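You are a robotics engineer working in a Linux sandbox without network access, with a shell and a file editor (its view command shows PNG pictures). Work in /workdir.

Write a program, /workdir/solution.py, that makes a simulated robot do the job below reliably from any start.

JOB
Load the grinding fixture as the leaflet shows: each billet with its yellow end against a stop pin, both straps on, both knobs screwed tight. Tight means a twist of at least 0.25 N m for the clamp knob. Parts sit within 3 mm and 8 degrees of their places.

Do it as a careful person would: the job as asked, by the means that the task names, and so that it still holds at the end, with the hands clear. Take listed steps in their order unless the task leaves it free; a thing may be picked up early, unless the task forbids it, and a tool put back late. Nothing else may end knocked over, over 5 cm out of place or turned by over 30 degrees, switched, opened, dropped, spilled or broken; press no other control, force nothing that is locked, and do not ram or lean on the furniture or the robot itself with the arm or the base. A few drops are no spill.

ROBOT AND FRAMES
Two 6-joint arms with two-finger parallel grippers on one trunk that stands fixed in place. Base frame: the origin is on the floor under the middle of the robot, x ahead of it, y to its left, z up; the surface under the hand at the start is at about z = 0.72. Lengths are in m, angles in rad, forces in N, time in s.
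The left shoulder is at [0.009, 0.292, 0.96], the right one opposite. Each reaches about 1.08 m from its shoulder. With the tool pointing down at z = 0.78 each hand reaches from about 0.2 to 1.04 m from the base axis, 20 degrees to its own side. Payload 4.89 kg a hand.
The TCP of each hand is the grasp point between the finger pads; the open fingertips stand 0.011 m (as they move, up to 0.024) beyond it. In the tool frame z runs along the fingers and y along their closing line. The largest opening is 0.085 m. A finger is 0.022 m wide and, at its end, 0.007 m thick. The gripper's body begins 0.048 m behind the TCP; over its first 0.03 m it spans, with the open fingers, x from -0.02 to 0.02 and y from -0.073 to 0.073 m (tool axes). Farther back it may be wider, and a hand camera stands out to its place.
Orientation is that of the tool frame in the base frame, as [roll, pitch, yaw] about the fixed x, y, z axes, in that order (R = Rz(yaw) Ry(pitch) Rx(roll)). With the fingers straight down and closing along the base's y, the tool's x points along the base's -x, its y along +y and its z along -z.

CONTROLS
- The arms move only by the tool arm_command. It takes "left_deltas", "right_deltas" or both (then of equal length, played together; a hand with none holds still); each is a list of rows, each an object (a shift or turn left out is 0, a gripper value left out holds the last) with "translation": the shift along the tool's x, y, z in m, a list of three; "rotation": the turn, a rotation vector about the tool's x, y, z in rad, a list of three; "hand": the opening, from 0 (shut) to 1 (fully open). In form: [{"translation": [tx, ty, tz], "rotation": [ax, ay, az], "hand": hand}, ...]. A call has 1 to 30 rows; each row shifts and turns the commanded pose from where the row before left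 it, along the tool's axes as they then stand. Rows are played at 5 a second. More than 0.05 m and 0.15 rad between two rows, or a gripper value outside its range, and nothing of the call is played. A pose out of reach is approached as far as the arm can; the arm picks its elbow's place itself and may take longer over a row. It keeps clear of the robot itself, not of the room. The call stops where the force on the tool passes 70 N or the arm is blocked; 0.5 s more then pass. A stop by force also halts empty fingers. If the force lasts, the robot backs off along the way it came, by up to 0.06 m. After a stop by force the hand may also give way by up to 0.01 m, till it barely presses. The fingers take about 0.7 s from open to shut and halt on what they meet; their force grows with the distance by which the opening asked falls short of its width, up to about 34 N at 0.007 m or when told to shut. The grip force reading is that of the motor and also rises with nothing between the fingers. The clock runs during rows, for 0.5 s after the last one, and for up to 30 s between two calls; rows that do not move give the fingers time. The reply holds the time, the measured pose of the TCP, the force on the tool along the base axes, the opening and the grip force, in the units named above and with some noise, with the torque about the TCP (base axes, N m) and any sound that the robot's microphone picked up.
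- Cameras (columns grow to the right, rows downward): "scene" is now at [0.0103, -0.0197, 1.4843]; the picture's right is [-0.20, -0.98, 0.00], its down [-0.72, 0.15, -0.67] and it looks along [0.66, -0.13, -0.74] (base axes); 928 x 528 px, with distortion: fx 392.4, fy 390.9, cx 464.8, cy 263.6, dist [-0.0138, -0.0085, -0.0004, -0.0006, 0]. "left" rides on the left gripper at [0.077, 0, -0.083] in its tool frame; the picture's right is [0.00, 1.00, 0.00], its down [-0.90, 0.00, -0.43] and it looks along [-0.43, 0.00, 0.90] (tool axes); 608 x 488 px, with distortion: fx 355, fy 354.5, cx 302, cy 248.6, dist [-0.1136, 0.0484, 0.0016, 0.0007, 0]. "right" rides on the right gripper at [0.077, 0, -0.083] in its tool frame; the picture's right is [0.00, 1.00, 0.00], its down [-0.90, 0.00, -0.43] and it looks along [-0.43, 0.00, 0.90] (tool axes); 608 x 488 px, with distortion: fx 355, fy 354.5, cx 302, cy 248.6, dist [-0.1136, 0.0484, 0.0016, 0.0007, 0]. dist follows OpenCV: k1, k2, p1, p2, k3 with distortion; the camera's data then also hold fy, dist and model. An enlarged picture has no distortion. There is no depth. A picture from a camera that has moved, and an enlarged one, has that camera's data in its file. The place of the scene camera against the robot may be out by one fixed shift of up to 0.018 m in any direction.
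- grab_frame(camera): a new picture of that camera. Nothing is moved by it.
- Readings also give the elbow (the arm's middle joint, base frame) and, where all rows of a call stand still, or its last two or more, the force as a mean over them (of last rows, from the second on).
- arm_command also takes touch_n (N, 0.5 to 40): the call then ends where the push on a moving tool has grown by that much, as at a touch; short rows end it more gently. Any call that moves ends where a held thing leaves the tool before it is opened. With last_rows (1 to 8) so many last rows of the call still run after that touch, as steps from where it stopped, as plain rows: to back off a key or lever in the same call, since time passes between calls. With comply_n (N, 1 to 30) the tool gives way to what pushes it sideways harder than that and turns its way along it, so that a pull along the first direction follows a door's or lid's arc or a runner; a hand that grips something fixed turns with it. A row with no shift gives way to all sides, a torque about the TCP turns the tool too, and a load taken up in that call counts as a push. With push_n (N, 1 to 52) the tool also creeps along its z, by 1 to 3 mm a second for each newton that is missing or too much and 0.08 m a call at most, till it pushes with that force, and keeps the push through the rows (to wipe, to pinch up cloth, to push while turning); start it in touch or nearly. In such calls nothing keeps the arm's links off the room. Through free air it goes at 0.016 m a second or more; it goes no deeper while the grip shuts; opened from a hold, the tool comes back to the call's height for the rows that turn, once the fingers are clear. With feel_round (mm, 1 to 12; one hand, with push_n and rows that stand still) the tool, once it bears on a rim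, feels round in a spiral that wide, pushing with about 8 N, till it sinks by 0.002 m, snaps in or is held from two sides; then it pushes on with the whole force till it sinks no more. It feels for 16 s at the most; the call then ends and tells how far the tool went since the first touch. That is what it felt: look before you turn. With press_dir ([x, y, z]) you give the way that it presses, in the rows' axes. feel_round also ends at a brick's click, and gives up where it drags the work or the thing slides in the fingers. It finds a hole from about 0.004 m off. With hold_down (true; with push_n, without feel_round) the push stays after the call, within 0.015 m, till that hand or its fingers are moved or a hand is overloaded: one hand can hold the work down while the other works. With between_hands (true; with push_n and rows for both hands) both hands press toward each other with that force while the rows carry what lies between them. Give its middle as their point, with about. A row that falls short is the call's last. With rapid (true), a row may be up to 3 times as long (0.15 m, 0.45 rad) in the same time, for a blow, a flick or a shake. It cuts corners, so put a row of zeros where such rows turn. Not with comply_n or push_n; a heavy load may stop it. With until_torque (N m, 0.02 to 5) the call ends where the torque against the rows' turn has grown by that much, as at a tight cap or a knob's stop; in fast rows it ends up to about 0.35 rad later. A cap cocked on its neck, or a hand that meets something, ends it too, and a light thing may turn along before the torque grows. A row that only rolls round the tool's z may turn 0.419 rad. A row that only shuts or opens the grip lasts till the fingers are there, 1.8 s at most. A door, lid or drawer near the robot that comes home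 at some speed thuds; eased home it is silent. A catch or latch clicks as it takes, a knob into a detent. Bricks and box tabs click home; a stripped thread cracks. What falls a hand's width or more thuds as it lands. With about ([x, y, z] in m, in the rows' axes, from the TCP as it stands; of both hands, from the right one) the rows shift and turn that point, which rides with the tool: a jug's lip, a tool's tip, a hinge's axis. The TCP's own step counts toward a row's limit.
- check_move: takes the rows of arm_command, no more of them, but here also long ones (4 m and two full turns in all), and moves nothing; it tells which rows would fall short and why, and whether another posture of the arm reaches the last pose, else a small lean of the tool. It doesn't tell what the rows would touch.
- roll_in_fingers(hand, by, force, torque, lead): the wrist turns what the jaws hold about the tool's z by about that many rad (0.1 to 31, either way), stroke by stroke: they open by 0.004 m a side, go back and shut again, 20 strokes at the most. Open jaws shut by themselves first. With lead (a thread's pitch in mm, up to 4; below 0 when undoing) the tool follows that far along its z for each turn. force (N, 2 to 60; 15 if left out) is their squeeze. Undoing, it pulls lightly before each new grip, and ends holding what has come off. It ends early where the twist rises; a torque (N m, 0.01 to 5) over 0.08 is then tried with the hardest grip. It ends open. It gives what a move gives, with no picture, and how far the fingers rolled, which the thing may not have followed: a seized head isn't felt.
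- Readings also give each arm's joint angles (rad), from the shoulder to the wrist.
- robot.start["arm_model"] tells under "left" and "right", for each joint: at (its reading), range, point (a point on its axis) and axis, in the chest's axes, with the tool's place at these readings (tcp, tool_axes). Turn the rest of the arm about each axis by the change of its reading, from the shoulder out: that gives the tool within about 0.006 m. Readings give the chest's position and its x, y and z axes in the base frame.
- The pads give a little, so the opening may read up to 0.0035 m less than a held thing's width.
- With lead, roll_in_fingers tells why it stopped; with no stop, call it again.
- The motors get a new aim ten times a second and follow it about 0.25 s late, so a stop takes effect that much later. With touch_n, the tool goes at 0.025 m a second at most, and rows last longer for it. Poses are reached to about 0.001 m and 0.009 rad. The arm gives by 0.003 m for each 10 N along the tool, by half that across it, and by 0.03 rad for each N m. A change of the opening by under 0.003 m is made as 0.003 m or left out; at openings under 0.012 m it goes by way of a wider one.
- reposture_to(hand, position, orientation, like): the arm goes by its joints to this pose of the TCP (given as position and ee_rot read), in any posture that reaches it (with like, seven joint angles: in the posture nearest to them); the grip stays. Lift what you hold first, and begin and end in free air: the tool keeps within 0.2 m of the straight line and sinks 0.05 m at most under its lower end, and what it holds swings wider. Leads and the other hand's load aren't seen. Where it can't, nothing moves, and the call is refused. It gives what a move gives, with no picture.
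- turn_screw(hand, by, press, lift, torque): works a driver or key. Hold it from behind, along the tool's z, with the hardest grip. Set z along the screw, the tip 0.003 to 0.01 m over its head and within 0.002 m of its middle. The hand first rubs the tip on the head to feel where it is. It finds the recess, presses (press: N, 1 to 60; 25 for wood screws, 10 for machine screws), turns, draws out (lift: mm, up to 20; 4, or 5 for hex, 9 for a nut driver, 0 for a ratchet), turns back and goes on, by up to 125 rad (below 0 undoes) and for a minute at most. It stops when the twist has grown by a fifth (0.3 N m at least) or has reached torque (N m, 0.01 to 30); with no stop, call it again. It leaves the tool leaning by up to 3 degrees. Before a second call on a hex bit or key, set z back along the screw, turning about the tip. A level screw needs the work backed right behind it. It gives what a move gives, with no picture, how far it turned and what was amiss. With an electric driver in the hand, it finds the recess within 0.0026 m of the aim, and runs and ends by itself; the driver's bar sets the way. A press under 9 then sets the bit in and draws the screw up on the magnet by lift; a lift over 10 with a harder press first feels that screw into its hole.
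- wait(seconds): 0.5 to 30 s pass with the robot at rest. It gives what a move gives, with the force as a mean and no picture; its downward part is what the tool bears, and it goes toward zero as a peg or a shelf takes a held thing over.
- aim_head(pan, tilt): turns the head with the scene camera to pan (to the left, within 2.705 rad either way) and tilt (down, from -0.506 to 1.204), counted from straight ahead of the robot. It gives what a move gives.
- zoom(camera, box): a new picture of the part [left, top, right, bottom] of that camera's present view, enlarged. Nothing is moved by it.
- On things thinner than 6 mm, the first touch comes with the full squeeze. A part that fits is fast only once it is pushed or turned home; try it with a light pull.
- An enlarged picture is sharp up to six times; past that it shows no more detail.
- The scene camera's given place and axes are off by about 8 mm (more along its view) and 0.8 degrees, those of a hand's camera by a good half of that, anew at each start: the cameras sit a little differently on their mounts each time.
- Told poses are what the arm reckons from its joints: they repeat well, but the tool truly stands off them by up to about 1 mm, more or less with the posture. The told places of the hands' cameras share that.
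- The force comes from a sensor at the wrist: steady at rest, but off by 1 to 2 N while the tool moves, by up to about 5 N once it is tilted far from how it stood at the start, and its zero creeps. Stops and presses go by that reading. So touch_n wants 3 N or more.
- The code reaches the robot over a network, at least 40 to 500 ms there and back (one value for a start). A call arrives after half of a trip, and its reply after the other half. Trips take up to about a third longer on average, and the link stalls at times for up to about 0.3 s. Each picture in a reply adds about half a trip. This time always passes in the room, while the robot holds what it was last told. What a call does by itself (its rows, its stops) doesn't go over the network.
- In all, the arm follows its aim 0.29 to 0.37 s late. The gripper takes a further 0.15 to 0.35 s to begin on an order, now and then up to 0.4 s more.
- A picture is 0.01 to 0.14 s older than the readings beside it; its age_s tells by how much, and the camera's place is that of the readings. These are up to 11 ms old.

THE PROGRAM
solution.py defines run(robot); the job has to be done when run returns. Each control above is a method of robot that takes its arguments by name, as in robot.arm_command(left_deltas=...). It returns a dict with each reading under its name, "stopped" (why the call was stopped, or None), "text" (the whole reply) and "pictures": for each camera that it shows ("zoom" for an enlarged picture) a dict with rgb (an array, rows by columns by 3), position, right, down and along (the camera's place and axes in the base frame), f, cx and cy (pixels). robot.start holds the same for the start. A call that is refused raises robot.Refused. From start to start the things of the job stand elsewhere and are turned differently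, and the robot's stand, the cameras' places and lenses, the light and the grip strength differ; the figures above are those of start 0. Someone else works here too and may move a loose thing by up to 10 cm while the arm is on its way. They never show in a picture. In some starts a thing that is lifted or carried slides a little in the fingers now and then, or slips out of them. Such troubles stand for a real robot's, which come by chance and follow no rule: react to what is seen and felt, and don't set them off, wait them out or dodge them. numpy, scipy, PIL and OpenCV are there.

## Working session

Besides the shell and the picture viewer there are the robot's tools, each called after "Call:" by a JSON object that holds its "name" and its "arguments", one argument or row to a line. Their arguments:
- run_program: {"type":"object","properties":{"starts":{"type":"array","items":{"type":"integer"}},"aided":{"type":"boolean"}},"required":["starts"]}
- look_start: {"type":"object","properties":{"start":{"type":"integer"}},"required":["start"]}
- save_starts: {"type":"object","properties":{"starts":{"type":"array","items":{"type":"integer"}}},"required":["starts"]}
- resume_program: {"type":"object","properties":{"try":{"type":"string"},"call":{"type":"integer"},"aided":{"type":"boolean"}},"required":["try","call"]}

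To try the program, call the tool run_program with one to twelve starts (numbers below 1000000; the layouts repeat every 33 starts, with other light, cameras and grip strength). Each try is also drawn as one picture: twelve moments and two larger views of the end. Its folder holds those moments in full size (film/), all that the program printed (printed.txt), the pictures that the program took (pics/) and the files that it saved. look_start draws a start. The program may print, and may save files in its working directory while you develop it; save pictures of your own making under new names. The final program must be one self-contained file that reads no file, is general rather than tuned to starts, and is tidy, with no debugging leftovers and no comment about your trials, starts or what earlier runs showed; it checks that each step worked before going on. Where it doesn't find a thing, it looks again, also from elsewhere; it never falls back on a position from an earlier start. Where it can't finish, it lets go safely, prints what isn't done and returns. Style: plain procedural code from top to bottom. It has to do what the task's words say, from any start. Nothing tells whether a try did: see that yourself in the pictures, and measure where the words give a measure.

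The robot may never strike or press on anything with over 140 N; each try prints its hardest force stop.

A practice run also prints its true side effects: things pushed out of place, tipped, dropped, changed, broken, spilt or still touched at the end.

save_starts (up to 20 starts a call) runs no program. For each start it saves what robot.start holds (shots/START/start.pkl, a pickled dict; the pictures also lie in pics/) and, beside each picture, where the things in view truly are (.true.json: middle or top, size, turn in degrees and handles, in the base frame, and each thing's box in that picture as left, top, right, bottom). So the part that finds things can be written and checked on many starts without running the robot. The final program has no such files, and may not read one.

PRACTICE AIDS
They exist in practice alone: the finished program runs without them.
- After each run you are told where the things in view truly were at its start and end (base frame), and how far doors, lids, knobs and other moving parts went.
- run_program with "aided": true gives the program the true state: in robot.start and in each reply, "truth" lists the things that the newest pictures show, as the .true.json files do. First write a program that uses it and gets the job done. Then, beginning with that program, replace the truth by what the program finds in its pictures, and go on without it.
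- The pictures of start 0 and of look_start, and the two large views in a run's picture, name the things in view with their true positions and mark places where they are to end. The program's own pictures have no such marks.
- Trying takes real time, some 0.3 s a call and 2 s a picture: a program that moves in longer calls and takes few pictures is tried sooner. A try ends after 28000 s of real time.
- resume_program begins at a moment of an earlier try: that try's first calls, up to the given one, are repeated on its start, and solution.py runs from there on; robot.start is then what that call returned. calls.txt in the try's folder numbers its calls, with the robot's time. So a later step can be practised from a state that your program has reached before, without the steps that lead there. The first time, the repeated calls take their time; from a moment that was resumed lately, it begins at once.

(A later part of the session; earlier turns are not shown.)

```bash
cd /workdir/dev && cat p1_base.py && cat t_slides.py
```

```text
"""Load the grinding fixture in the leaflet's order: stop pins, billets, straps, knobs.

The head camera finds the fixture and the loose parts. Both hand cameras are calibrated on the
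fixture; they measure each part before it is gripped and again in the fingers. Parts are carried
low and lowered by touch, and after each move the head camera checks what is in its place.
A part that no hand can take straight to its place, or that lies overturned, is first set down
upright in front of the fixture. A knob is screwed down once a light pull shows that its thread
has caught.

Poses are 4 x 4 matrices in the base frame; lengths are in m, angles in rad.
"""
from types import SimpleNamespace

import cv2
import numpy as np
from scipy.ndimage import map_coordinates, maximum_filter1d
from scipy.optimize import least_squares
from scipy.signal import fftconvolve
from scipy.spatial.transform import Rotation

ARMS = ("right", "left")
UP = np.array([0.0, 0.0, 1.0])
BENCH_Z, CEILING, TALLEST_PART = 0.72, 1.1, 0.095
FULL_OPENING, RELEASE, WRIST_RADIUS, FULL_STRETCH = 0.085, 0.012, 0.075, 0.812
SHOULDERS = {"right": np.array([0.06, -0.42, 0.96]), "left": np.array([0.06, 0.42, 0.96])}
PARKING = {"right": (0.35, -0.45, 1.05), "left": (0.40, 0.50, 1.05)}
CAMERA_AT, CAMERA_ALONG = np.array([0.077, 0, -0.083]), np.array([-0.43, 0, 0.90])

# The fixture's frame: on the bench between the studs, x along the plate, y toward the stop pins.
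PLATE_TOP, RIB_TOP, STUD_TOP = 0.020, 0.028, 0.0817
PLATE_HALF, PLATE_FRONT, PLATE_BACK = 0.135, -0.0288, 0.0662
LANES = (-0.098, -0.034, 0.034, 0.098)
STUDS = (-0.066, 0.066)
PITCH, TIGHT = 1.5, 0.45
HOLE_Y = 0.0356
WORK_AREA = ((-0.48, 0.46), (-0.245, 0.36))
FIXTURE_BOUNDS = np.array([(x, y, z) for x in (-0.16, 0.16) for y in (-0.05, 0.07)
                           for z in (0, 0.1)])
LEAFLET_FACE = np.array([(-0.21, 0, 0), (0.21, 0, 0), (0.21, 0.138, 0.265), (-0.21, 0.138, 0.265)])
RACK_TOP = 0.016
RACK_FACE = np.array([(-0.088, -0.016, RACK_TOP), (0.088, -0.016, RACK_TOP),
                      (0.088, 0.016, RACK_TOP), (-0.088, 0.016, RACK_TOP)])

# How far a part may shift and turn in a fit: on the level, leaning on something, in the fingers.
RESTING = np.array([0.01, 0.01, 0, 0, 0, 0.3])
ON_AXIS = np.array([0.0005, 0.0005, 0.01, 0, 0, 0.3])
LEANING = np.array([0.01, 0.01, 0.005, 0.2, 0.2, 0.3])
PINCHED = np.array([0.003, 0.0005, 0.003, 0.005, 0.08, 0.01])
# How a part may have slid in the fingers: how far out along them, and how far round the pads.
SLIDES = [(drop, swing) for swing in (0, -0.25, 0.25, -0.5, 0.5, -0.75, 0.75)
          for drop in (0, 0.007)]

# What is known while the program runs.
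S = SimpleNamespace()


class Trouble(Exception):
    """A step didn't work; the text says which."""


# ---------------------------------------------------------------- geometry

def frame(position=(0, 0, 0), yaw=0.0, pitch=0.0, roll=0.0):
    pose = np.eye(4)
    pose[:3, :3] = Rotation.from_euler("xyz", [roll, pitch, yaw]).as_matrix()
    pose[:3, 3] = position
    return pose


def nudge(shift_and_turn):
    pose = np.eye(4)
    pose[:3, :3] = Rotation.from_rotvec(shift_and_turn[3:]).as_matrix()
    pose[:3, 3] = shift_and_turn[:3]
    return pose


def tool_frame(position, yaw, tilt=0.0):
    """Fingers down, the camera's side toward yaw; a tilt points the fingers toward that side."""
    return frame(position, yaw, -tilt, np.pi)


def shifted(pose, shift):
    pose = pose.copy()
    pose[..., :3, 3] += shift
    return pose


def backed(pose, distance):
    return shifted(pose, -distance * pose[..., :3, 2])


def apply(pose, points):
    return np.asarray(points) @ pose[:3, :3].T + pose[:3, 3]


def inverse(pose):
    return np.linalg.inv(pose)


def yaw_of(pose):
    return np.arctan2(pose[1, 0], pose[0, 0])


def angle_between(a, b):
    return np.arccos(np.clip((np.trace(a[:3, :3].T @ b[:3, :3]) - 1) / 2, -1, 1))


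def distance_between(a, b):
    return np.linalg.norm(a[:3, 3] - b[:3, 3])


def wrapped(angle):
    return (angle + np.pi) % (2 * np.pi) - np.pi


def circle(radius, z=0.0, count=24):
    angles = np.arange(count) * 2 * np.pi / count
    return np.c_[radius * np.cos(angles), radius * np.sin(angles), np.full(count, z)]


def corners(xs, ys, zs):
    return np.array([(x, y, z) for x in xs for y in ys for z in zs], float)


# ---------------------------------------------------------------- pictures

def told_pose(picture):
    pose = np.eye(4)
    pose[:3] = np.array([picture[key] for key in ("right", "down", "along", "position")]).T
    return pose


def view_of(camera, picture):
    return SimpleNamespace(camera=camera, told=told_pose(picture), rgb=np.asarray(picture["rgb"]),
                           f=picture["f"], centre=np.array([picture["cx"], picture["cy"]]))


def camera_pose(view, mount=None):
    return view.told @ nudge(S.mount[view.camera] if mount is None else mount)


def project(view, points, mount=None):
    seen = apply(inverse(camera_pose(view, mount)), points)
    return view.centre + view.f * seen[..., :2] / np.maximum(seen[..., 2:], 0.01)


def at_height(view, pixel, z):
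    pose = camera_pose(view)
    ray = pose[:3, :3] @ np.append((pixel - view.centre) / view.f, 1.0)
    return pose[:3, 3] + ray * (z - pose[2, 3]) / min(ray[2], -0.01)


def pixels_per_metre(view, point):
    return view.f / max(apply(inverse(camera_pose(view)), point)[2], 0.02)


def sample(image, pixels):
    return map_coordinates(image, [pixels[..., 1], pixels[..., 0]], order=1, mode="nearest")


def in_picture(view, pixels, margin=3):
    height, width = view.rgb.shape[:2]
    return ((pixels >= margin) & (pixels < [width - margin, height - margin])).all(axis=-1)


def grey_of(view):
    """The logarithm of the brightness, so that contrasts don't depend on the light."""
    return np.log(cv2.GaussianBlur(view.rgb.astype(np.float32).mean(axis=2), (0, 0), 0.7) + 25)


def find_edges(image, pixels, normals, signs, reach, least):
    """Along each normal, the best step that rises (sign 1), falls (-1) or does either (0)."""
    offsets = np.arange(-reach, reach + 0.1, 0.2)
    line = pixels[:, None] + offsets[:, None] * normals[:, None]
    step = sample(image, line + normals[:, None]) - sample(image, line - normals[:, None])
    step = np.where(signs[:, None] == 0, np.abs(step), step * signs[:, None])
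    best = (step * (1 - 0.3 * (offsets / reach) ** 2)).argmax(axis=1)
    rows = np.arange(len(pixels))
    found = (step[rows, best] > least) & (best > 0) & (best < len(offsets) - 1)
    return found, line[rows, best]


# ---------------------------------------------------------------- the fixture and its neighbours

def fixture_edges(ribs=False):
    """Points on the fixture's edges, their outward normals, and how the brightness changes."""
    ring, along = circle(1.0), np.linspace(-0.95, 0.95, 24)
    middle, half = (PLATE_BACK + PLATE_FRONT) / 2, (PLATE_BACK - PLATE_FRONT) / 2
    edges = [(0.0061 * ring + (x, HOLE_Y, PLATE_TOP), ring, 1) for x in LANES]
    for side in (-1, 1):
        edges.append((corners(along * PLATE_HALF, [middle + side * half], [PLATE_TOP]),
                      (0, side, 0), min(side, 0)))
        edges.append((corners([side * PLATE_HALF], middle + along * half, [PLATE_TOP]),
                      (side, 0, 0), 0))
        if ribs:
            edges += [(corners([x + side * 0.019], along * 0.025, [PLATE_TOP]), (1, 0, 0), 0)
                      for x in LANES]
    if not ribs:
        edges += [(0.004 * ring + (x, 0, STUD_TOP), ring, -1) for x in STUDS]
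    return (np.vstack([points for points, _, _ in edges]),
            np.vstack([np.broadcast_to(normal, (24, 3)) for _, normal, _ in edges]),
            np.repeat([sign for _, _, sign in edges], 24))


def seek_fixture(view, centre, span, yaws):
    """Match the directions of the fixture's edges in a top view; gives the likeliest pose."""
    cell = 0.002
    axis = np.arange(-span, span, cell)
    x, y = np.meshgrid(centre[0] + axis, centre[1] + axis)
    pixels = project(view, np.dstack([x, y, np.full_like(x, BENCH_Z + PLATE_TOP + 0.002)]))
    blur = max(0.4 * cell * pixels_per_metre(view, [*centre[:2], BENCH_Z]), 0.3)
    top = sample(cv2.GaussianBlur(grey_of(view), (0, 0), blur), pixels)
    slope = np.gradient(top, axis=1) + 1j * np.gradient(top, axis=0)
    field = slope ** 2 / (np.abs(slope) ** 2 + 0.03 ** 2) * in_picture(view, pixels)
    points, normals, _ = fixture_edges(ribs=True)
    best, best_score = None, -np.inf
    for yaw in yaws:
        turn = frame(yaw=yaw)
        cells = np.round(apply(turn, points)[:, :2] / cell).astype(int)
        pattern = np.zeros((161, 161), complex)
        np.add.at(pattern, (80 - cells[:, 1], 80 - cells[:, 0]),
                  (apply(turn, normals) @ [1, -1j, 0]) ** 2)
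        score = fftconvolve(field, pattern, "same").real.astype(np.float32) / len(points)
        score = cv2.GaussianBlur(score, (0, 0), 0.7)
        peak = np.unravel_index(score.argmax(), score.shape)
        if score[peak] > best_score:
            best, best_score = frame([x[peak], y[peak], BENCH_Z], yaw), score[peak]
    return best


def fit_fixture(views, guesses, firmness, expected=None):
    """Fit the fixture's pose and the camera's place on its mount to the edges in the views.

    Each view's guess is where the fixture seems to be in it. firmness says, for x, y, z and yaw,
    how far it may be from the expected pose, or else from the first guess. Gives the pose, the
    mount, and the share of the edges that fit.
    """
    points, normals, signs = fixture_edges()
    tangents = np.cross(UP, normals)
    greys = [grey_of(view) for view in views]
    expected = guesses[0] if expected is None else expected
    start = np.append(expected[:3, 3], yaw_of(expected))
    spread = np.r_[0.008, 0.008, 0.012, 0.012, 0.012, 0.012, firmness]
    values = np.zeros(10)

    def pose_of(v):
        return frame(start[:3] + v[6:9], start[3] + v[9])

    def misses(v):
        placed = apply(pose_of(v), points)
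        return np.concatenate([((project(view, placed[found], v[:6]) - marks) * across).sum(axis=1)
                               for view, (found, marks, across) in zip(views, seen)])

    for turn, reach in enumerate((0.004, 0.003, 0.002, 0.0012, 0.0012)):
        seen = []
        for view, grey, guess in zip(views, greys, guesses):
            pose, mount = (guess, None) if turn == 0 else (pose_of(values), values[:6])
            pixels = project(view, apply(pose, points), mount)
            along = project(view, apply(pose, points + 1e-4 * tangents), mount) - pixels
            across = along[:, ::-1] * [-1, 1] / np.linalg.norm(along, axis=1, keepdims=True)
            found, marks = find_edges(grey, pixels, across, signs,
                                      max(2.0, reach * pixels_per_metre(view, pose[:3, 3])), 0.06)
            found &= in_picture(view, pixels)
            seen.append((found, marks[found], across[found]))
        for scale in (30.0, 3.0, 1.0) if turn == 0 else (0.6,):
            values = spread * least_squares(
                lambda v: np.append(misses(v * spread), 2 * v), values / spread,
                loss="cauchy", f_scale=scale).x
    share = (np.abs(misses(values)) < 1.0).sum() / (len(points) * len(views))
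    return pose_of(values), values[:6], share


def seek_bright_face(view, face, usual, spans):
    """Find a white four-cornered face near its usual pose by the contrast along its border."""
    steps = np.linspace(0.05, 0.95, 16)[:, None]
    inner, outer = [], []
    for a, b, c in zip(face, np.roll(face, -1, axis=0), np.roll(face, -2, axis=0)):
        inward = 0.003 * (c - b) / np.linalg.norm(c - b)
        inner.append(a + steps * (b - a) + inward)
        outer.append(a + steps * (b - a) - inward)
    border, grey = np.array([np.vstack(inner), np.vstack(outer)]), grey_of(view)
    best = usual
    for span_x, span_y, span_yaw, cell in (spans + (0.004,), (0.004, 0.004, 0.03, 0.001)):
        shifts = corners(np.arange(-span_x, span_x + 1e-6, cell),
                         np.arange(-span_y, span_y + 1e-6, cell), [0]) @ best[:3, :3].T
        found = []
        for yaw in np.linspace(-span_yaw, span_yaw, 2 * int(span_yaw / (5 * cell)) + 1):
            pose = best @ frame(yaw=yaw)
            seen = sample(grey, project(view, apply(pose, border) + shifts[:, None, None]))
            score = np.clip(seen[:, 0] - seen[:, 1], -0.25, 0.25).mean(axis=1)
            found.append((score.max(), shifted(pose, shifts[score.argmax()])))
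        best = max(found, key=lambda item: item[0])[1]
    return best
from lib import *
data=[]
for d in sorted(glob.glob('/workdir/runs/02[349]_*')):
    log=load_run(d.split('/')[-1]); st=dict(vars(S))
    for i,e in enumerate(log):
        if e['ctx']=='measure_hold':
            name,hold,pose,w=e['extra']; k=KN[name]
            tool,op=e['hands'][e['view'].camera]; exp=tool@hold
            tr=[t for t in e['truth'] or [] if NAMES.get(t['name']) is k]
            if not tr: continue
            t=min(tr,key=lambda t:np.linalg.norm(t['centre']-exp[:3,3]))
            dv=tool[:3,:3].T@(t['centre']-exp[:3,3])
            data.append((d.split('/')[-1],i,name,dv,t['tilt'],np.degrees(np.arccos(min(1,abs(exp[2,2])))),hold,w))
pickle.dump(data,open('/tmp/holds.pkl','wb'))
print(len(data))
for r,i,n,dv,t,te,h,w in data:
    if np.linalg.norm(dv)>0.005: print(r,i,n,(dv*1000).round(0),'tilt',t,round(te),'part in tool',(h[:3,3]*1000).round(0),w)
```

```bash
cd /workdir/dev && cat p5_job.py
```

```text
# ---------------------------------------------------------------- keeping track of the parts

def known(kind):
    return [part for part in S.parts if part.kind is kind]


def loose(kind):
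    return [part for part in known(kind) if part.place is None]


def check_places(view, kind):
    """Add to the known parts those that the view shows in, or nearly in, that kind's places."""
    homes = [part_at(kind, S.fixture_for.get(view.camera, S.fixture) @ pose, kind.floor)
             for pose in kind.places]
    on_axis = kind is PIN or kind is KNOB
    for place, home in enumerate(homes):
        if any(distance_between(part.pose, home.pose) < 0.03 for part in known(kind)):
            continue
        others = S.placed + homes[:place] + homes[place + 1:]
        if on_axis:
            fits = [fit_part(view, part_at(kind, home.pose @ frame(yaw=yaw), kind.floor), ON_AXIS,
                             others, reach=0.008) for yaw in (0, -0.35, 0.35)]
        else:
            fits = [fit_part(view, part_at(kind, home.pose @ frame([0, y, 0])), RESTING, others)
                    for y in (0, -0.007, -0.014)]
        part = max(fits, key=evidence)
        if evidence(part) > 0.58:
            off = inverse(home.pose) @ part.pose
            if (np.hypot(*off[:2, 3]) < kind.play and -0.012 < off[2, 3] < 0.003
                    and (on_axis or abs(yaw_of(off)) < 0.12)):
                part.place = place
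            S.parts.append(part)


def search(kind):
    """Look with the hand cameras for parts that are still missing, first in the fixture."""
    for x, y in ((0, 0.03), (0, 0.12), (0.25, 0.1), (-0.25, 0.1), (0, -0.12), (0.3, -0.12),
                 (-0.3, -0.12), (0.3, 0.28), (-0.3, 0.28)):
        for arm in ARMS if x >= 0 else ARMS[::-1]:
            for pose in viewpoints(arm, apply(S.fixture, [x, y, 0]), 0.32, 2):
                if len(known(kind)) < len(kind.places):
                    travel(arm, pose, FULL_OPENING)
                    view = read_colours(look(arm))
                    check_places(view, kind)
                    S.parts += [part for part in find_parts(view, S.parts, KINDS[kind.step:])
                                if evidence(part) > 0.7]
            park(arm)
        if loose(kind):
            return


def survey(kind, closely):
    """Find out where all parts are; closely, those of that kind are sought with the hands."""
    park_both()
    S.parts = list(S.placed)
    check_places(read_colours(look_at(apply(S.fixture, FIXTURE_BOUNDS))), kind)
    view = read_colours(look_at(apply(S.fixture, corners(*WORK_AREA, [0]))))
    S.parts += find_parts(view, S.parts, KINDS[kind.step:])
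    if closely:
        S.parts = [part for part in S.parts if part.kind is not kind or part.place is not None]
    if len(known(kind)) < len(kind.places):
        search(kind)


def measure(arm, part):
    """Measure the part from close by; it may have been moved since it was last seen."""
    view, others = read_colours(look(arm)), all_but(part)
    fits = [fit_part(view, part, RESTING, others)]
    if fits[0].share < 0.93 or distance_between(fits[0].pose, part.pose) > 0.005:
        fits += [found for found in find_parts(view, others, [part.kind])
                 if distance_between(found.pose, part.pose) < 0.1]
    seen = max(fits, key=evidence)
    if evidence(seen) < 0.6:
        raise Trouble(f"a {part.kind.name} is no longer where it was")
    S.parts = others + [seen]
    return seen


def measure_hold(plan):
    """Look at the part in the fingers, where it may have slid; tells whether it has slid far."""
    view, others = read_colours(look(plan.arm)), all_but(plan.part)
    pads = backed(view.tool, 0.01 - fingertip(plan.grip.width))
    expected, fits = view.tool @ plan.hold, []
    for drop, swing in SLIDES:
        slid = pads @ frame([0, 0, drop], pitch=swing) @ inverse(pads) @ expected
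        fits.append(fit_part(view, part_at(plan.part.kind, slid), PINCHED, others, pads))
        if fits[-1].share > 0.7:
            break
    seen = max(fits, key=evidence)
    shift, turn = distance_between(seen.pose, expected), angle_between(seen.pose, expected)
    if seen.share < 0.6 or (shift < 0.0012 and turn < 0.05):
        return False
    plan.hold = inverse(view.tool) @ seen.pose
    return shift > 0.01 or turn > 0.2


# ---------------------------------------------------------------- handling one part

def is_held(plan):
    return abs(width_of(plan.arm) - plan.grip.width) < 0.004


def check_held(plan):
    if not is_held(plan):
        raise Trouble(f"the {plan.part.kind.name} isn't in the fingers")


def reach_for(plan, replan):
    """Bring the open fingers round the part; replan gives a new plan if it stands otherwise."""
    for _ in range(4):
        travel(plan.arm, backed(plan.pick, 0.07), plan.grip.opening)
        part = measure(plan.arm, plan.part)
        pick = part.pose @ inverse(plan.part.pose) @ plan.pick
        if distance_between(pick, plan.pick) < 0.005 and angle_between(pick, plan.pick) < 0.1:
            plan.part = part
            go(plan.arm, backed(pick, 0.03))
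            if go_gently(plan.arm, pick) > 0.003:
                raise Trouble(f"the fingers met something on the way to a {part.kind.name}")
            return
        changed = replan(part)
        if changed is None:
            break
        if changed.arm != plan.arm:
            park(plan.arm)
        vars(plan).update(vars(changed))
    raise Trouble(f"no grip was found on a {plan.part.kind.name}")


def goal_of(plan, y=0.0, z=0.0):
    """The tool's pose that puts the part at its target, shifted along the fixture's y and z."""
    return shifted(plan.target @ inverse(plan.hold), S.fixture[:3, :3] @ [0, y, z])


def offset_of(plan):
    """How far the part is from its target, along the fixture's axes."""
    return (tool_pose(plan.arm) - goal_of(plan))[:3, 3] @ S.fixture[:3, :3]


def carry(plan, goal):
    points = np.vstack([hand_points(plan.grip.width), apply(plan.hold, plan.part.kind.body)])
    go(plan.arm, *low_route(plan.arm, goal, points, solids(all_but(plan.part))), step=0.016)
    check_held(plan)


def lower(plan, y, feel):
    """Lower the part to its place, feeling round for the way in if it lands on a rim."""
    kind = plan.part.kind
    go(plan.arm, goal_of(plan, y, kind.entry + 0.005))
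    go_gently(plan.arm, goal_of(plan, y, -0.004))
    check_held(plan)
    if offset_of(plan)[2] > kind.seated:
        down = -S.aim[plan.arm][2, :3]
        follow(plan.arm, [S.aim[plan.arm]] * 3, push_n=9, feel_round=feel, press_dir=down.tolist())
        check_held(plan)
    return offset_of(plan)[2] < kind.seated


def slide_to_pin(plan):
    """Ease the billet off the plate, slide it along its lane to the pin, and set it down."""
    go(plan.arm, shifted(S.aim[plan.arm], 0.0015 * UP))
    for touch in (5.0, 14.0):
        beyond = shifted(S.aim[plan.arm], (0.008 - offset_of(plan)[1]) * S.fixture[:3, 1])
        go_gently(plan.arm, beyond, touch, step=0.001)
        if offset_of(plan)[1] > -0.002:
            break
    go_gently(plan.arm, shifted(S.aim[plan.arm], -0.004 * UP))


def start_thread(arm):
    """Turn the knob while pressing it home; a light pull tells whether its thread has caught."""
    follow(arm, [S.aim[arm] @ frame(yaw=0.14 * step) for step in range(1, 15)], push_n=9)
    pressed = tool_pose(arm)
    go_gently(arm, shifted(pressed, 0.016 * UP), 18.0, step=0.002)
    return distance_between(tool_pose(arm), pressed) < 0.004


def put_in_place(plan):
    """Billets come in from the front, between the studs; the other parts come from above."""
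    kind = plan.part.kind
    y, above = -0.004 if kind is BILLET else 0.0, kind.entry + 0.014
    carry(plan, goal_of(plan, -0.08 if kind is BILLET else 0.0, above))
    for feel in (4, 5, 6):
        if measure_hold(plan):
            raise Trouble(f"the {kind.name} has slid in the fingers")
        short = go_gently(plan.arm, goal_of(plan, y, above), 7.0)
        check_held(plan)
        if short > 0.004:
            raise Trouble(f"the {kind.name} met something on the way to its place")
        if lower(plan, y, feel) and (kind is not KNOB or start_thread(plan.arm)):
            if kind is BILLET:
                slide_to_pin(plan)
            return
        go(plan.arm, shifted(S.aim[plan.arm], UP * (above - offset_of(plan)[2])), step=0.01)
    raise Trouble(f"the {kind.name} didn't go into its place")


def put_on_bench(plan):
    carry(plan, goal_of(plan, z=0.02))
    measure_hold(plan)
    go(plan.arm, goal_of(plan, z=0.02))
    go_gently(plan.arm, goal_of(plan, z=-0.015))


def set_aside(plan):
    """Set the part in the fingers down on a free spot, or failing that on what lies below it."""
    spots = free_spots(plan.part)
    extra = spot_costs(spots, tool_pose(plan.arm)[:3, 3]) + 3 * ~is_upright(spots)
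    aside = plan_put(plan, spots, None, extra)
    try:
        if aside.cost < np.inf:
            put_on_bench(aside)
            return
    except Trouble as trouble:
        print("Setting it down here:", trouble)
    if is_held(plan):
        go_gently(plan.arm, shifted(S.aim[plan.arm], UP * (BENCH_Z - S.aim[plan.arm][2, 3])))


def screw_down(arm, place):
    """Turn the knob between the fingers down its stud until it is tight."""
    if place in S.tight:
        S.tight.remove(place)
        note(arm, S.robot.roll_in_fingers(hand=arm, by=-7, lead=-PITCH))
    for _ in range(5):
        stopped = note(arm, S.robot.roll_in_fingers(hand=arm, by=25, torque=TIGHT, lead=PITCH))
        if stopped and "torque asked for" in stopped:
            S.tight.add(place)
            return
        if stopped:
            break
    raise Trouble(f"a knob didn't come tight ({stopped})")


def let_go(arm):
    """Open the fingers a little and draw the hand back along them."""
    set_fingers(arm, min(width_of(arm) + RELEASE, FULL_OPENING))
    go(arm, backed(S.aim[arm], 0.045), step=0.015)


def move_part(plan, vacant):
    """Carry out the plan. A part that won't go where it should is set down on the bench."""
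    lifted = False
    try:
        reach_for(plan, lambda part: make_plan([part], vacant))
        set_fingers(plan.arm, 0.0)
        check_held(plan)
        lifted = True
        (put_on_bench if plan.place is None else put_in_place)(plan)
        lifted = False
        if plan.part.kind is KNOB and plan.place is not None:
            screw_down(plan.arm, plan.place)
    except Trouble:
        S.failed_poses.append(goal_of(plan) if lifted else plan.pick)
        if lifted and is_held(plan):
            set_aside(plan)
        raise
    finally:
        let_go(plan.arm)


def is_tight(knob):
    """A tight knob has taken the twist, and has come down its thread to the strap."""
    return knob.place in S.tight and knob.pose[2, 3] < BENCH_Z + KNOB.places[0][2, 3] - 0.006


def tighten(knob):
    """Take hold again of a knob that is on its stud; one that jammed is first turned back."""
    def replan(part):
        return cheapest(plan_pick(arm, part, grip) for arm in ARMS for grip in KNOB.grips
                        if grip.seats)

    plan = replan(knob)
    if plan is None:
        raise Trouble("a knob on its stud is out of reach")
    try:
        reach_for(plan, replan)
        screw_down(plan.arm, knob.place)
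    finally:
        let_go(plan.arm)


# ---------------------------------------------------------------- the job

def load(kind):
    """Fill the places of one kind, and look after each move whether it has worked."""
    failures = 0
    for _ in range(3 * len(kind.places) + 14):
        if failures > 6:
            break
        try:
            survey(kind, closely=failures % 3 == 2)
            filled = {part.place: part for part in known(kind) if part.place is not None}
            vacant = [place for place in range(len(kind.places)) if place not in filled]
            slack = [part for part in filled.values() if kind is KNOB and not is_tight(part)]
            if slack:
                tighten(slack[0])
            elif vacant:
                plan = make_plan(loose(kind), vacant)
                if plan is None:
                    raise Trouble(f"no {kind.name} was found within reach")
                move_part(plan, vacant)
            else:
                S.placed += filled.values()
                return
            failures = 0
        except Trouble as trouble:
            print("Trying again:", trouble)
            failures += 1
    park_both()
    raise Trouble(f"not every {kind.name} is in its place")


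def run(robot):
    S.robot, S.reply, S.fixture, S.fixture_for = robot, robot.start, None, {}
    S.aim = {arm: tool_pose(arm) for arm in ARMS}
    S.mount = {camera: np.zeros(6) for camera in ARMS + ("scene",)}
    S.parts, S.placed, S.failed_poses, S.tight = [], [], [], set()
    to_do = list(KINDS)
    try:
        set_up()
        while to_do:
            load(to_do[0])
            to_do.pop(0)
        print("The fixture is loaded and both knobs are tight.")
    except (Trouble, robot.Refused) as trouble:
        print(f"Stopped: {trouble}. Not done:", ", ".join(kind.name + "s" for kind in to_do))
```

```bash
cd /workdir/dev && cat lib.py && cat t_hold.py && cat p2b_parts.py
```

```text
import sys,glob,pickle,time; sys.path.insert(0,'/workdir/dev')
import util
for _f in sorted(glob.glob('/workdir/dev/p[0-9]*.py')): exec(compile(open(_f).read(),_f,'exec'))
np.set_printoptions(precision=4,suppress=True,linewidth=160)
NAMES={'stop pin':PIN,'short billet':BILLET,'clamp strap':STRAP,'clamp knob':KNOB}
def true_part(t):
    k=NAMES[t['name']]; P=frame(t['centre'],np.radians(t['yaw'])+(np.pi/6 if k is KNOB else 0))
    if t['tilt']>45: P=P@frame(pitch=np.pi/2)
    return part_at(k,P)
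def draw(view,parts,im=None,col=(0,255,0)):
    im=view.rgb.copy() if im is None else im
    for p in parts:
        for c,pts in p.kind.pieces:
            pts=shown_points(p,pts); cv2.polylines(im,[(project(view,hull_of(view,pts))*16).round().astype('i4')],True,col,1,cv2.LINE_AA,4)
    return im
def load_log(d):
    log,st=pickle.load(open(d+'/log.pkl','rb')); vars(S).update(st)
    for k,v,t,h in log:
        if v.camera in ARMS: v.tool,v.opening=h[v.camera]
    return log
def yaw_err(p,q):
    per={id(PIN):np.pi,id(BILLET):2*np.pi,id(STRAP):np.pi,id(KNOB):np.pi/3}[id(p.kind)]
    if p.kind is PIN: return 0.0
    d=yaw_of(p.pose)-yaw_of(q.pose); return np.degrees((d+per/2)%per-per/2)
KN={k.name:k for k in KINDS}
def load_run(d):
    log,st=pickle.load(open('/workdir/runs/'+d+'/log.pkl','rb')); vars(S).update(st); S.failed_poses=[]
    return log
def entry(log,i):
    e=log[i]; v=SimpleNamespace(**vars(e['view'])); v.rgb=cv2.imdecode(v.rgb,1)
    if v.camera in ARMS: v.tool,v.opening=e['hands'][v.camera]
    S.parts=[part_at(KN[n],p,f) for n,p,f in e['parts']]; S.placed=[part_at(KN[n],p,f) for n,p,f in e['placed']]
    return v,[t for t in e['truth'] or [] if t['name'] in NAMES]
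def fx(p): return apply(inverse(S.fixture),p)
exec(open('/workdir/dev/lib.py').read())
for d in sys.argv[1:]:
    log=load_run(d)
    for i,e in enumerate(log):
        if e['ctx']!='measure_hold': continue
        v,T=entry(log,i); name,hold,pose,width=e['extra']; kind=KN[name]; read_colours(v)
        others=[p for p in S.parts if distance_between(p.pose,pose)>1e-6]
        ex=part_at(kind,v.tool@hold); pads=backed(v.tool,0.01-fingertip(width))
        f=fit_part(v,ex,PINCHED,others,pads)
        t=[true_part(t) for t in T if NAMES[t['name']] is kind]; k=np.argmin([distance_between(q.pose,ex.pose) for q in t]); tt=[x for x in T if NAMES[x['name']] is kind][k]
        loc=lambda p:((inverse(v.tool)@p.pose-hold)[:3,3]*1000).round(1)
        print(d,i,name,'true',loc(t[k]),'tilt',tt['tilt'],'fit',loc(f),'%.1f deg'%np.degrees(angle_between(f.pose,ex.pose)),'share %.2f'%f.share)


# ---------------------------------------------------------------- the four kinds of parts

def fingertip(opening):
    """How far the fingers end beyond the TCP."""
    return np.interp(opening, [0.012, 0.034, 0.051, 0.068, 0.085],
                     [0.0249, 0.0237, 0.0213, 0.0175, 0.0115])


def grips_at(point, depth, width, heading, tilts, cost=0.0, seats=0.35, skew=0.0, roll=0.0):
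    """Grips, in the part's frame, whose fingers reach the depth beyond the point.

    A skew grip comes in askew and turns the part as it shuts; a rolled one comes from the part's
    side. Grips that are tilted no more than seats may put the part in its place; the others only
    fetch it or turn it over.
    """
    grips, base = [], frame(point, roll=roll)
    for tilt in tilts:
        settled, askew = (backed(base @ tool_frame((0, 0, 0), heading + turn, tilt),
                                 fingertip(width) - depth) for turn in (0, skew))
        span = width / np.cos(skew) + 0.03 * np.tan(abs(skew))
        for spare, extra in ((0.018, 0.0), (0.009, 0.5)):
            grips.append(SimpleNamespace(
                pose=askew, settled=settled, width=width, seats=abs(tilt) + abs(roll) <= seats,
                opening=min(span + spare, FULL_OPENING),
                cost=cost + extra + 2 * abs(tilt) + 6 * abs(skew)))
    return grips


def body_of(boxes):
    """Points all over a part's boxes, each of which is given by its yaw and its limits."""
    return np.vstack([apply(frame(yaw=yaw), corners(*[
        np.linspace(low, high, 2 + int((high - low) / 0.013)) for low, high in limits]))
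        for yaw, *limits in boxes])


def turns_about_z(count):
    return [frame(yaw=2 * np.pi * step / count) for step in range(count)]


def pin_kind():
    rod = np.vstack([circle(radius, z) for radius, z in
                     ((0.005, -0.021), (0.006, -0.02), (0.006, 0.02), (0.005, 0.021))])
    boxes = [(0, (-0.006, 0.006), (-0.006, 0.006), (-0.021, 0.021))]
    grips = grips_at((0, 0, 0.0115), 0.0095, 0.012, 0, (0, -0.33, 0.33, 0.7))
    grips += grips_at((0, 0, -0.005), -0.0046, 0.012, 0, SLANTS, 2.0)
    for skew in (0, -0.35, 0.35):
        for z in (0, 0.011, 0.019):
            grips += grips_at((0, 0, z), 0.003, 0.012, SIDEWAYS, [0], 50 * z, -1, skew, SIDEWAYS)
        for x in (0, 0.008):
            grips += grips_at((x, 0, 0), 0.003, 0.042, 0, [0], 4.0, -1, skew, SIDEWAYS)
    return SimpleNamespace(
        name="stop pin", colour="yellow", step=0, pieces=[("yellow", rod)],
        boxes=boxes, body=body_of(boxes), rests=[(np.eye(4), 0), (ON_END, np.pi)],
        alike=np.array([flip @ turn for turn in turns_about_z(24)
                        for flip in (np.eye(4), UPSIDE_DOWN)]),
        grips=grips, places=[frame([x, HOLE_Y, 0.027]) for x in LANES],
        play=0.003, entry=0.014, seated=0.003, floor=PLATE_TOP)


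def billet_kind():
    rounding = circle(0.004)[:, [0, 2, 1]]
    shank, end = [(corners([-0.0125, 0.0125], ys, [-0.0125, 0.0125])[:, None] + rounding)
                  .reshape(-1, 3) for ys in ((-0.035, 0.021), (0.021, 0.035))]
    boxes = [(0, (-0.0165, 0.0165), (-0.035, 0.035), (-0.0165, 0.0165))]
    tilts, grips = (0, -0.33, 0.33, -0.55, 0.55, -0.78, 0.78, 0.95), []
    for heading in (-np.pi / 2, np.pi / 2):
        for skew in (0, -0.2, 0.2):
            grips += grips_at((0, 0, 0.006), 0.0105, 0.07, heading + np.pi / 2, tilts,
                              1 + 15 * abs(skew), -1, skew)
        grips += grips_at((0, 0, 0.006), 0.0105, 0.033, heading, tilts, 0.0, -1)
        for y in (-0.0165, 0.0165):
            grips += grips_at((0, y, 0.006), 0.0105, 0.033, heading, tilts, 0.25,
                              0.35 if y < 0 else -1)
            for skew in np.outer([0.2, 0.4, 0.6, 0.8], [-1, 1]).ravel():
                grips += grips_at((0, y, 0.006), 0.0105, 0.033, heading, tilts[3:], 0.25, -1, skew)
    return SimpleNamespace(
        name="billet", colour="yellow", step=1, pieces=[("yellow", end), ("dark", shank)],
        boxes=boxes, body=body_of(boxes), rests=[(np.eye(4), 2 * np.pi)],
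        alike=np.array([frame(pitch=step * np.pi / 2) for step in range(4)]), grips=grips,
        places=[frame([x, HOLE_Y - 0.041, 0.0365]) for x in LANES],
        play=0.0028, entry=0.008, seated=0.002, floor=0.0)


def strap_kind():
    bar = (-0.047, 0.047), (-0.013, 0.013), (-0.004, 0.01)
    lug = (-0.014, 0.014), (-0.013, 0.013), (-0.01, -0.004)
    boxes = [(0, *bar), (0, *lug)]
    grips = [grip for x in (0, -0.015, 0.015) for grip in
             grips_at((x, 0, 0.0045), 0.0055, 0.026, 0, (0, -0.33, 0.33, 0.6), 50 * abs(x))]
    grips += grips_at((0, 0, 0.0055), 0.005, 0.026, 0, SLANTS)
    for tilts, cost in ((SLANTS, 0.3), ([0], 4.0)):
        grips += grips_at((0, 0, -0.005), 0.005, 0.026, 0, tilts, cost, roll=np.pi)
        for roll in (-SIDEWAYS, SIDEWAYS):
            grips += grips_at((0, 0, 0), 0.002, 0.02, 0, tilts, cost, roll=roll)
    return SimpleNamespace(
        name="strap", colour="blue", step=2,
        pieces=[("blue", corners(*bar)), ("blue", corners(*lug))], boxes=boxes, body=body_of(boxes),
        rests=[(np.eye(4), np.pi), (UPSIDE_DOWN, np.pi), (ON_SIDE, 2 * np.pi), (ON_END, 2 * np.pi)],
        alike=np.array(turns_about_z(2)), grips=grips,
        places=[frame([x, 0, 0.057]) for x in STUDS],
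        play=0.0035, entry=0.0347, seated=0.0045, floor=0.0)


def knob_kind():
    lobe = np.vstack([circle(radius, z) for radius, z in
                      ((0.0024, 0.0), (0.0036, 0.003), (0.0036, 0.0102), (0.0022, 0.013))])
    hub = np.vstack([circle(0.0118, z) for z in (-0.013, -0.0035)])
    star = np.vstack([(circle(0.01715, 0, 6)[:, None] + lobe).reshape(-1, 3), hub[24:]])
    boxes = [(step * np.pi / 3, (-0.02, 0.02), (-0.007, 0.007), (0, 0.013)) for step in range(3)]
    boxes.append((0, (-0.0115, 0.0115), (-0.0115, 0.0115), (-0.013, 0)))
    grips = grips_at((0, 0, 0.007), 0.006, 0.041, 0, (0, -0.33, 0.33, 0.6, *SLANTS), seats=0.0)
    grips += grips_at((0, 0, -0.005), 0.011, 0.041, 0, SLANTS, roll=np.pi)
    grips += grips_at((0, 0, 0), 0.01, 0.041, 0, [0], 4.0, roll=np.pi)
    grips += grips_at((0, 0, 0.007), 0.006, 0.041, SIDEWAYS, [0], 4.0, roll=SIDEWAYS)
    grips += grips_at((0, 0, 0), 0.0, 0.026, 0, [0], 4.0, roll=SIDEWAYS)
    return SimpleNamespace(
        name="knob", colour="red", step=3, boxes=boxes, body=body_of(boxes),
        pieces=[("red", star), ("steel", hub), ("steel", circle(0.0122, 0.0146))],
        rests=[(np.eye(4), np.pi / 3), (UPSIDE_DOWN, np.pi / 3), (ON_END, 2 * np.pi),
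               (ON_END @ frame(yaw=np.pi / 6), 2 * np.pi)],
        alike=np.array(turns_about_z(24)), grips=grips,
        places=[frame([x, 0, 0.089]) for x in STUDS],
        play=0.004, entry=0.0057, seated=0.0035, floor=0.0)


SLANTS, SIDEWAYS = (-np.pi / 4, np.pi / 4), np.pi / 2
UPSIDE_DOWN, ON_SIDE, ON_END = frame(roll=np.pi), frame(roll=np.pi / 2), frame(pitch=np.pi / 2)
PIN, BILLET, STRAP, KNOB = KINDS = pin_kind(), billet_kind(), strap_kind(), knob_kind()


def part_at(kind, pose, floor=0.0):
    """A part; what it has below the floor, a height over the bench, is hidden in a hole."""
    return SimpleNamespace(kind=kind, pose=pose, floor=floor, place=None)


def is_upright(pose):
    return pose[..., 2, 2] > 0.9


def shown_points(part, points):
    points = apply(part.pose, points)
    return np.c_[points[:, :2], np.maximum(points[:, 2], BENCH_Z + part.floor - 0.001)]


# ---------------------------------------------------------------- seeing the parts

def hull_of(view, points):
    """Those of the points that make up their outline in the view, in order."""
    pixels = project(view, points).astype(np.float32)
    return points[cv2.convexHull(pixels, returnPoints=False).ravel()]


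def paint(image, view, points, value, origin=(0, 0)):
    points = points[apply(inverse(camera_pose(view)), points)[:, 2] > 0.02]
    if len(points):
        pixels = project(view, hull_of(view, points)) - origin
        cv2.fillConvexPoly(image, np.round(16 * pixels).astype(np.int32), value, shift=4)


def filled_in(points):
    """Four corners, given in order, as a grid of points between them."""
    a, b = np.meshgrid(*[np.linspace(0, 1, 30)] * 2)
    return (points[0] + a.reshape(-1, 1) * (points[1] - points[0])
            + b.reshape(-1, 1) * (points[3] - points[0]))


def read_colours(view):
    """Give the view a shade and a mask for each colour, and the region where parts can show."""
    view.usable = np.zeros(view.rgb.shape[:2], np.uint8)
    area = corners(*[np.linspace(*span, 30) for span in WORK_AREA], [0, 0.04])
    paint(view.usable, view, apply(S.fixture, area), 1)
    bench = view.rgb[view.usable > 0]
    bench = np.median(bench[bench.sum(axis=1) >= np.percentile(bench.sum(axis=1), 35)], axis=0)
    rgb = cv2.GaussianBlur((view.rgb / bench).astype(np.float32), (0, 0), 0.7)
    red, green, blue = rgb.transpose(2, 0, 1)
    wide = np.ones((int(0.07 * view.f / max(camera_pose(view)[2, 3] - BENCH_Z, 0.1)),) * 2)
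    bright = np.minimum(rgb.mean(axis=2), 1.0)
    bright /= np.maximum(cv2.morphologyEx(bright, cv2.MORPH_CLOSE, wide), 0.45)
    yellow = cv2.morphologyEx(np.maximum(green - blue, 0) / (red + 0.15), cv2.MORPH_TOPHAT, wide)
    levels = {"yellow": yellow - 0.19, "blue": (blue - red) / (blue + 0.15) - 0.24,
              "red": (red - green - np.abs(green - blue)) / (red + 0.15) - 0.22}
    view.shades = {colour: np.minimum(level, 0.22) for colour, level in levels.items()}
    view.shades.update(dark=-bright, steel=0.6 * np.log(green + 0.2))
    levels["dark"] = np.minimum(0.56 - bright, -np.max(list(levels.values()), axis=0))
    levels["steel"] = -levels["red"]
    view.masks = {colour: np.clip(0.5 + level / 0.16, 0, 1) for colour, level in levels.items()}
    paint(view.usable, view, apply(S.leaflet, filled_in(LEAFLET_FACE) + (0, 0.004, 0.008)), 0)
    if view.camera in ARMS:
        for piece in finger_pieces(view.opening):
            for side in (-1, 1):
                paint(view.usable, view, apply(view.tool, piece * [1, side, 1]), 0)
    return view


def far_to_near(view, part):
    """The part's pieces, as colours and points where they stand, from the farthest on."""
    eye = camera_pose(view)[:3, 3]
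    return sorted(((colour, shown_points(part, points)) for colour, points in part.kind.pieces),
                  key=lambda piece: -np.linalg.norm(piece[1].mean(axis=0) - eye))


def outline(view, part):
    """Points along the part's outline, their outward normals in the picture, and their colours.

    A knob's steel core counts also where it shows before the knob: it tells top from bottom.
    """
    pieces = [(colour, hull_of(view, points)) for colour, points in far_to_near(view, part)]
    hulls = [project(view, ring).astype(np.float32) for _, ring in pieces]
    spacing = cv2.arcLength(cv2.convexHull(np.vstack(hulls)), True) / 100
    found = []
    for index, ((colour, ring), hull) in enumerate(zip(pieces, hulls)):
        along = np.roll(hull, -1, axis=0) - hull
        way = np.r_[0, np.cumsum(np.linalg.norm(along, axis=1))]
        marks = np.arange(spacing / 2, way[-1], spacing)
        points = np.array([np.interp(marks, way, np.r_[values, values[0]]) for values in ring.T]).T
        along = along[np.searchsorted(way, marks, "right") - 1]
        normals = along[:, ::-1] * [1, -1] / np.linalg.norm(along, axis=1, keepdims=True)
        hiding = hulls[index:] if colour == "steel" else hulls
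        bare = np.array([all(cv2.pointPolygonTest(other, pixel, False) < 0 for other in hiding)
                         for pixel in project(view, points) + normals])
        found.append((points[bare], normals[bare], np.full(bare.sum(), colour)))
    return [np.concatenate(column) for column in zip(*found)]


def fit_part(view, part, spread, others, axes=None, reach=0.004):
    """Fit a part's pose to its outline.

    spread says how far it may shift along, and turn about, the axes (else upright ones through
    its middle). The other parts and what stands on the bench may hide some of it. The result's
    share says how much of the outline fits, its fill how much has the right colour inside.
    """
    axes = frame(part.pose[:3, 3]) if axes is None else axes
    held, values, hiding = inverse(axes) @ part.pose, np.zeros(8), solids(others)
    scale = pixels_per_metre(view, part.pose[:3, 3])
    spin = 0.3 if part.kind is KNOB else 0.0
    if part.kind is PIN and is_upright(part.pose):
        spread = spread * [1, 1, 1, 1, 1, 0]

    def pose_of(v):
        return axes @ nudge(v[:6] * spread) @ held @ frame(yaw=spin * v[7])

    def misses(v):
        placed = project(view, apply(pose_of(v) @ inverse(part.pose), points[found]))
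        return ((placed - marks[found]) * normals[found]).sum(axis=1) + 0.3 * v[6]

    def costs(v):
        miss, usual = misses(v), max(0.7, width * scale / 4)
        return np.append(0.5 * miss / (1 + (miss / usual) ** 2) ** 0.4, v)

    for width in (reach, reach, reach / 2, 0.001, 0.001):
        part = part_at(part.kind, pose_of(values), part.floor)
        points, normals, colours = outline(view, part)
        pixels = project(view, points)
        sight = camera_pose(view)[:3, 3] - points
        sight /= np.linalg.norm(sight, axis=1, keepdims=True)
        sight = points + np.arange(0.004, 0.09, 0.003)[:, None, None] * sight
        seen = (distance_to(sight, hiding).min(axis=0) > 0) & in_picture(view, pixels)
        seen &= sample(view.usable, pixels + 2 * normals) > 0
        found, marks = np.zeros(len(points), bool), pixels.copy()
        for colour in set(colours):
            mine = colours == colour
            signs = np.full(mine.sum(), 0 if colour == "steel" else -1)
            found[mine], marks[mine] = find_edges(view.shades[colour], pixels[mine], normals[mine],
                                                  signs, max(width * scale, 2), 0.04)
        found &= seen
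        values = least_squares(costs, values).x
    result = part_at(part.kind, pose_of(values), part.floor)
    result.share = (np.abs(misses(values)) < max(1.2, 0.0007 * scale)).sum() / max(seen.sum(), 35)
    inside = (pixels - 0.0015 * scale * normals)[seen & (colours == part.kind.colour)]
    result.fill = np.append(sample(view.masks[part.kind.colour], inside), [result.share] * 3).mean()
    return result


def evidence(part):
    """How much speaks for a fitted part, from 0 to 1."""
    return (part.share + part.fill) / 2


def match(view, masks, part, slack):
    """Slide the part's silhouette over the masks; gives the best score and the part moved there."""
    pieces = far_to_near(view, part)
    pixels = project(view, np.vstack([points for _, points in pieces]))
    rim = int(0.004 * pixels_per_metre(view, part.pose[:3, 3])) + 3
    origin = np.floor(pixels.min(axis=0)).astype(int) - rim
    size = np.ceil(pixels.max(axis=0)).astype(int) + rim - origin
    labels, colours = np.zeros(size[::-1], np.uint8), list(dict(pieces))
    for colour, points in pieces:
        paint(labels, view, points, 1 + colours.index(colour), origin)
    outside = cv2.distanceTransform((labels == 0).astype(np.uint8), cv2.DIST_L2, 3)

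    def cover(colour, region):
        window = cv2.getRectSubPix(masks[colour], size + 2 * slack, origin + (size - 1) / 2)
        return cv2.matchTemplate(window, np.float32(region / (region.sum() + 1)), cv2.TM_CCORR)

    fills = np.array([cover(colour, labels == label) for label, colour in enumerate(colours, 1)])
    score = (fills.min(axis=0) + fills.mean(axis=0)) / 2
    for colour in colours:
        score -= cover(colour, (outside > 0.4 * rim) & (outside < rim)) * (
            0.7 if colour == part.kind.colour else 0.2)
    row, column = np.unravel_index(score.argmax(), score.shape)
    centre = part.pose[:3, 3]
    moved = at_height(view, project(view, centre) + (column - slack, row - slack), centre[2])
    return score[row, column], part_at(part.kind, shifted(part.pose, moved - centre), part.floor)


def resting_parts(view, kind, pixel, supports):
    """The ways in which a part could rest with its first colour at that pixel."""
    found = []
    for level in (0.0, PLATE_TOP, RIB_TOP, 0.047, 0.053, 0.067):
        if distance_to(at_height(view, pixel, BENCH_Z + level), supports) > 0.03:
            continue
        for rest, period in kind.rests:
            height = BENCH_Z + level - apply(rest, kind.body)[:, 2].min()
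            for yaw in np.arange(0, period + 1e-6, np.pi / 18):
                pose = frame((0, 0, height), yaw) @ rest
                middle = apply(pose, kind.pieces[0][1].mean(axis=0))
                pose = shifted(pose, at_height(view, pixel, middle[2]) - middle)
                if distance_to(apply(pose, kind.body), supports).min() < 0.005:
                    found.append(part_at(kind, pose))
    if kind is PIN:
        pose = frame(at_height(view, pixel, BENCH_Z + 0.031) - 0.006 * UP)
        if (np.abs(apply(inverse(S.rack), pose[:3, 3])[:2]) < (0.085, 0.011)).all():
            found.append(part_at(PIN, pose, RACK_TOP))
    return found


def likelihood(score, part, supports):
    """A match's score, less where the part would hover or cut into things, more where upright."""
    gap = distance_to(shown_points(part, part.kind.body), supports).min()
    return score + 0.12 * is_upright(part.pose) - 0.5 * (part.pose[2, 3] - BENCH_Z) - 40 * abs(gap)


def are_alike(part, other):
    """Whether two parts of one kind rest in about the same way, at the same height."""
    turns = (part.pose @ part.kind.alike)[:, :3, :3] * other.pose[:3, :3]
    return turns.sum(axis=(1, 2)).max() > 2.8 and abs(part.pose[2, 3] - other.pose[2, 3]) < 0.003


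def best_fit(view, matches, others, supports):
    """Fit the likeliest of the matches that differ from each other; gives a score and a part."""
    fits = []
    for score, part in sorted(matches, key=lambda item: -likelihood(*item, supports)):
        if len(fits) < 6 and not any(are_alike(part, other) for _, other in fits):
            fits.append((score, part))
    fits = [(score, fit_part(view, part, RESTING, others)) for score, part in fits]
    score, part = max(fits, key=lambda fit: likelihood(*fit, supports) + 2 * fit[1].share)
    if score > 0.4 and part.share < 0.75:
        leaning = fit_part(view, part, LEANING, others)
        part = leaning if leaning.share > part.share + 0.15 else part
    return score, part


def explain(view, masks, part):
    """Make the masks undecided where the part is: it accounts for its colours and hides others."""
    region = np.zeros_like(view.usable)
    paint(region, view, shown_points(part, 1.15 * part.kind.body), 1)
    for colour, mask in masks.items():
        mask[(region > 0) & ((mask < 0.3) | (colour in dict(part.kind.pieces)))] = 0.3


def find_parts(view, others, kinds):
    """The loose parts of those kinds that the view shows beside the others."""
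    masks = {colour: np.where(view.usable, mask, np.float32(0.3))
             for colour, mask in view.masks.items()}
    for part in others:
        explain(view, masks, part)
    found = []
    for kind in kinds[::-1]:
        untried = np.ones_like(view.usable)
        for _ in range(12):
            blobs = (masks[kind.colour] > 0.5) * untried
            count, labels, stats, centres = cv2.connectedComponentsWithStats(blobs)
            if count < 2:
                break
            label = 1 + stats[1:, 4].argmax()
            scale = pixels_per_metre(view, at_height(view, centres[label], BENCH_Z))
            if stats[label, 4] < (0.009 * scale) ** 2:
                break
            supports = solids(others + found, studs=False)
            matches = [match(view, masks, part, int(stats[label, 2:4].max() / 3) + 3)
                       for part in resting_parts(view, kind, centres[label], supports)]
            score, part = best_fit(view, matches, others + found, supports)
            if score > 0.4 and evidence(part) > 0.6:
                found.append(part)
                explain(view, masks, part)
            else:
                untried[labels == label] = 0
    return found
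```

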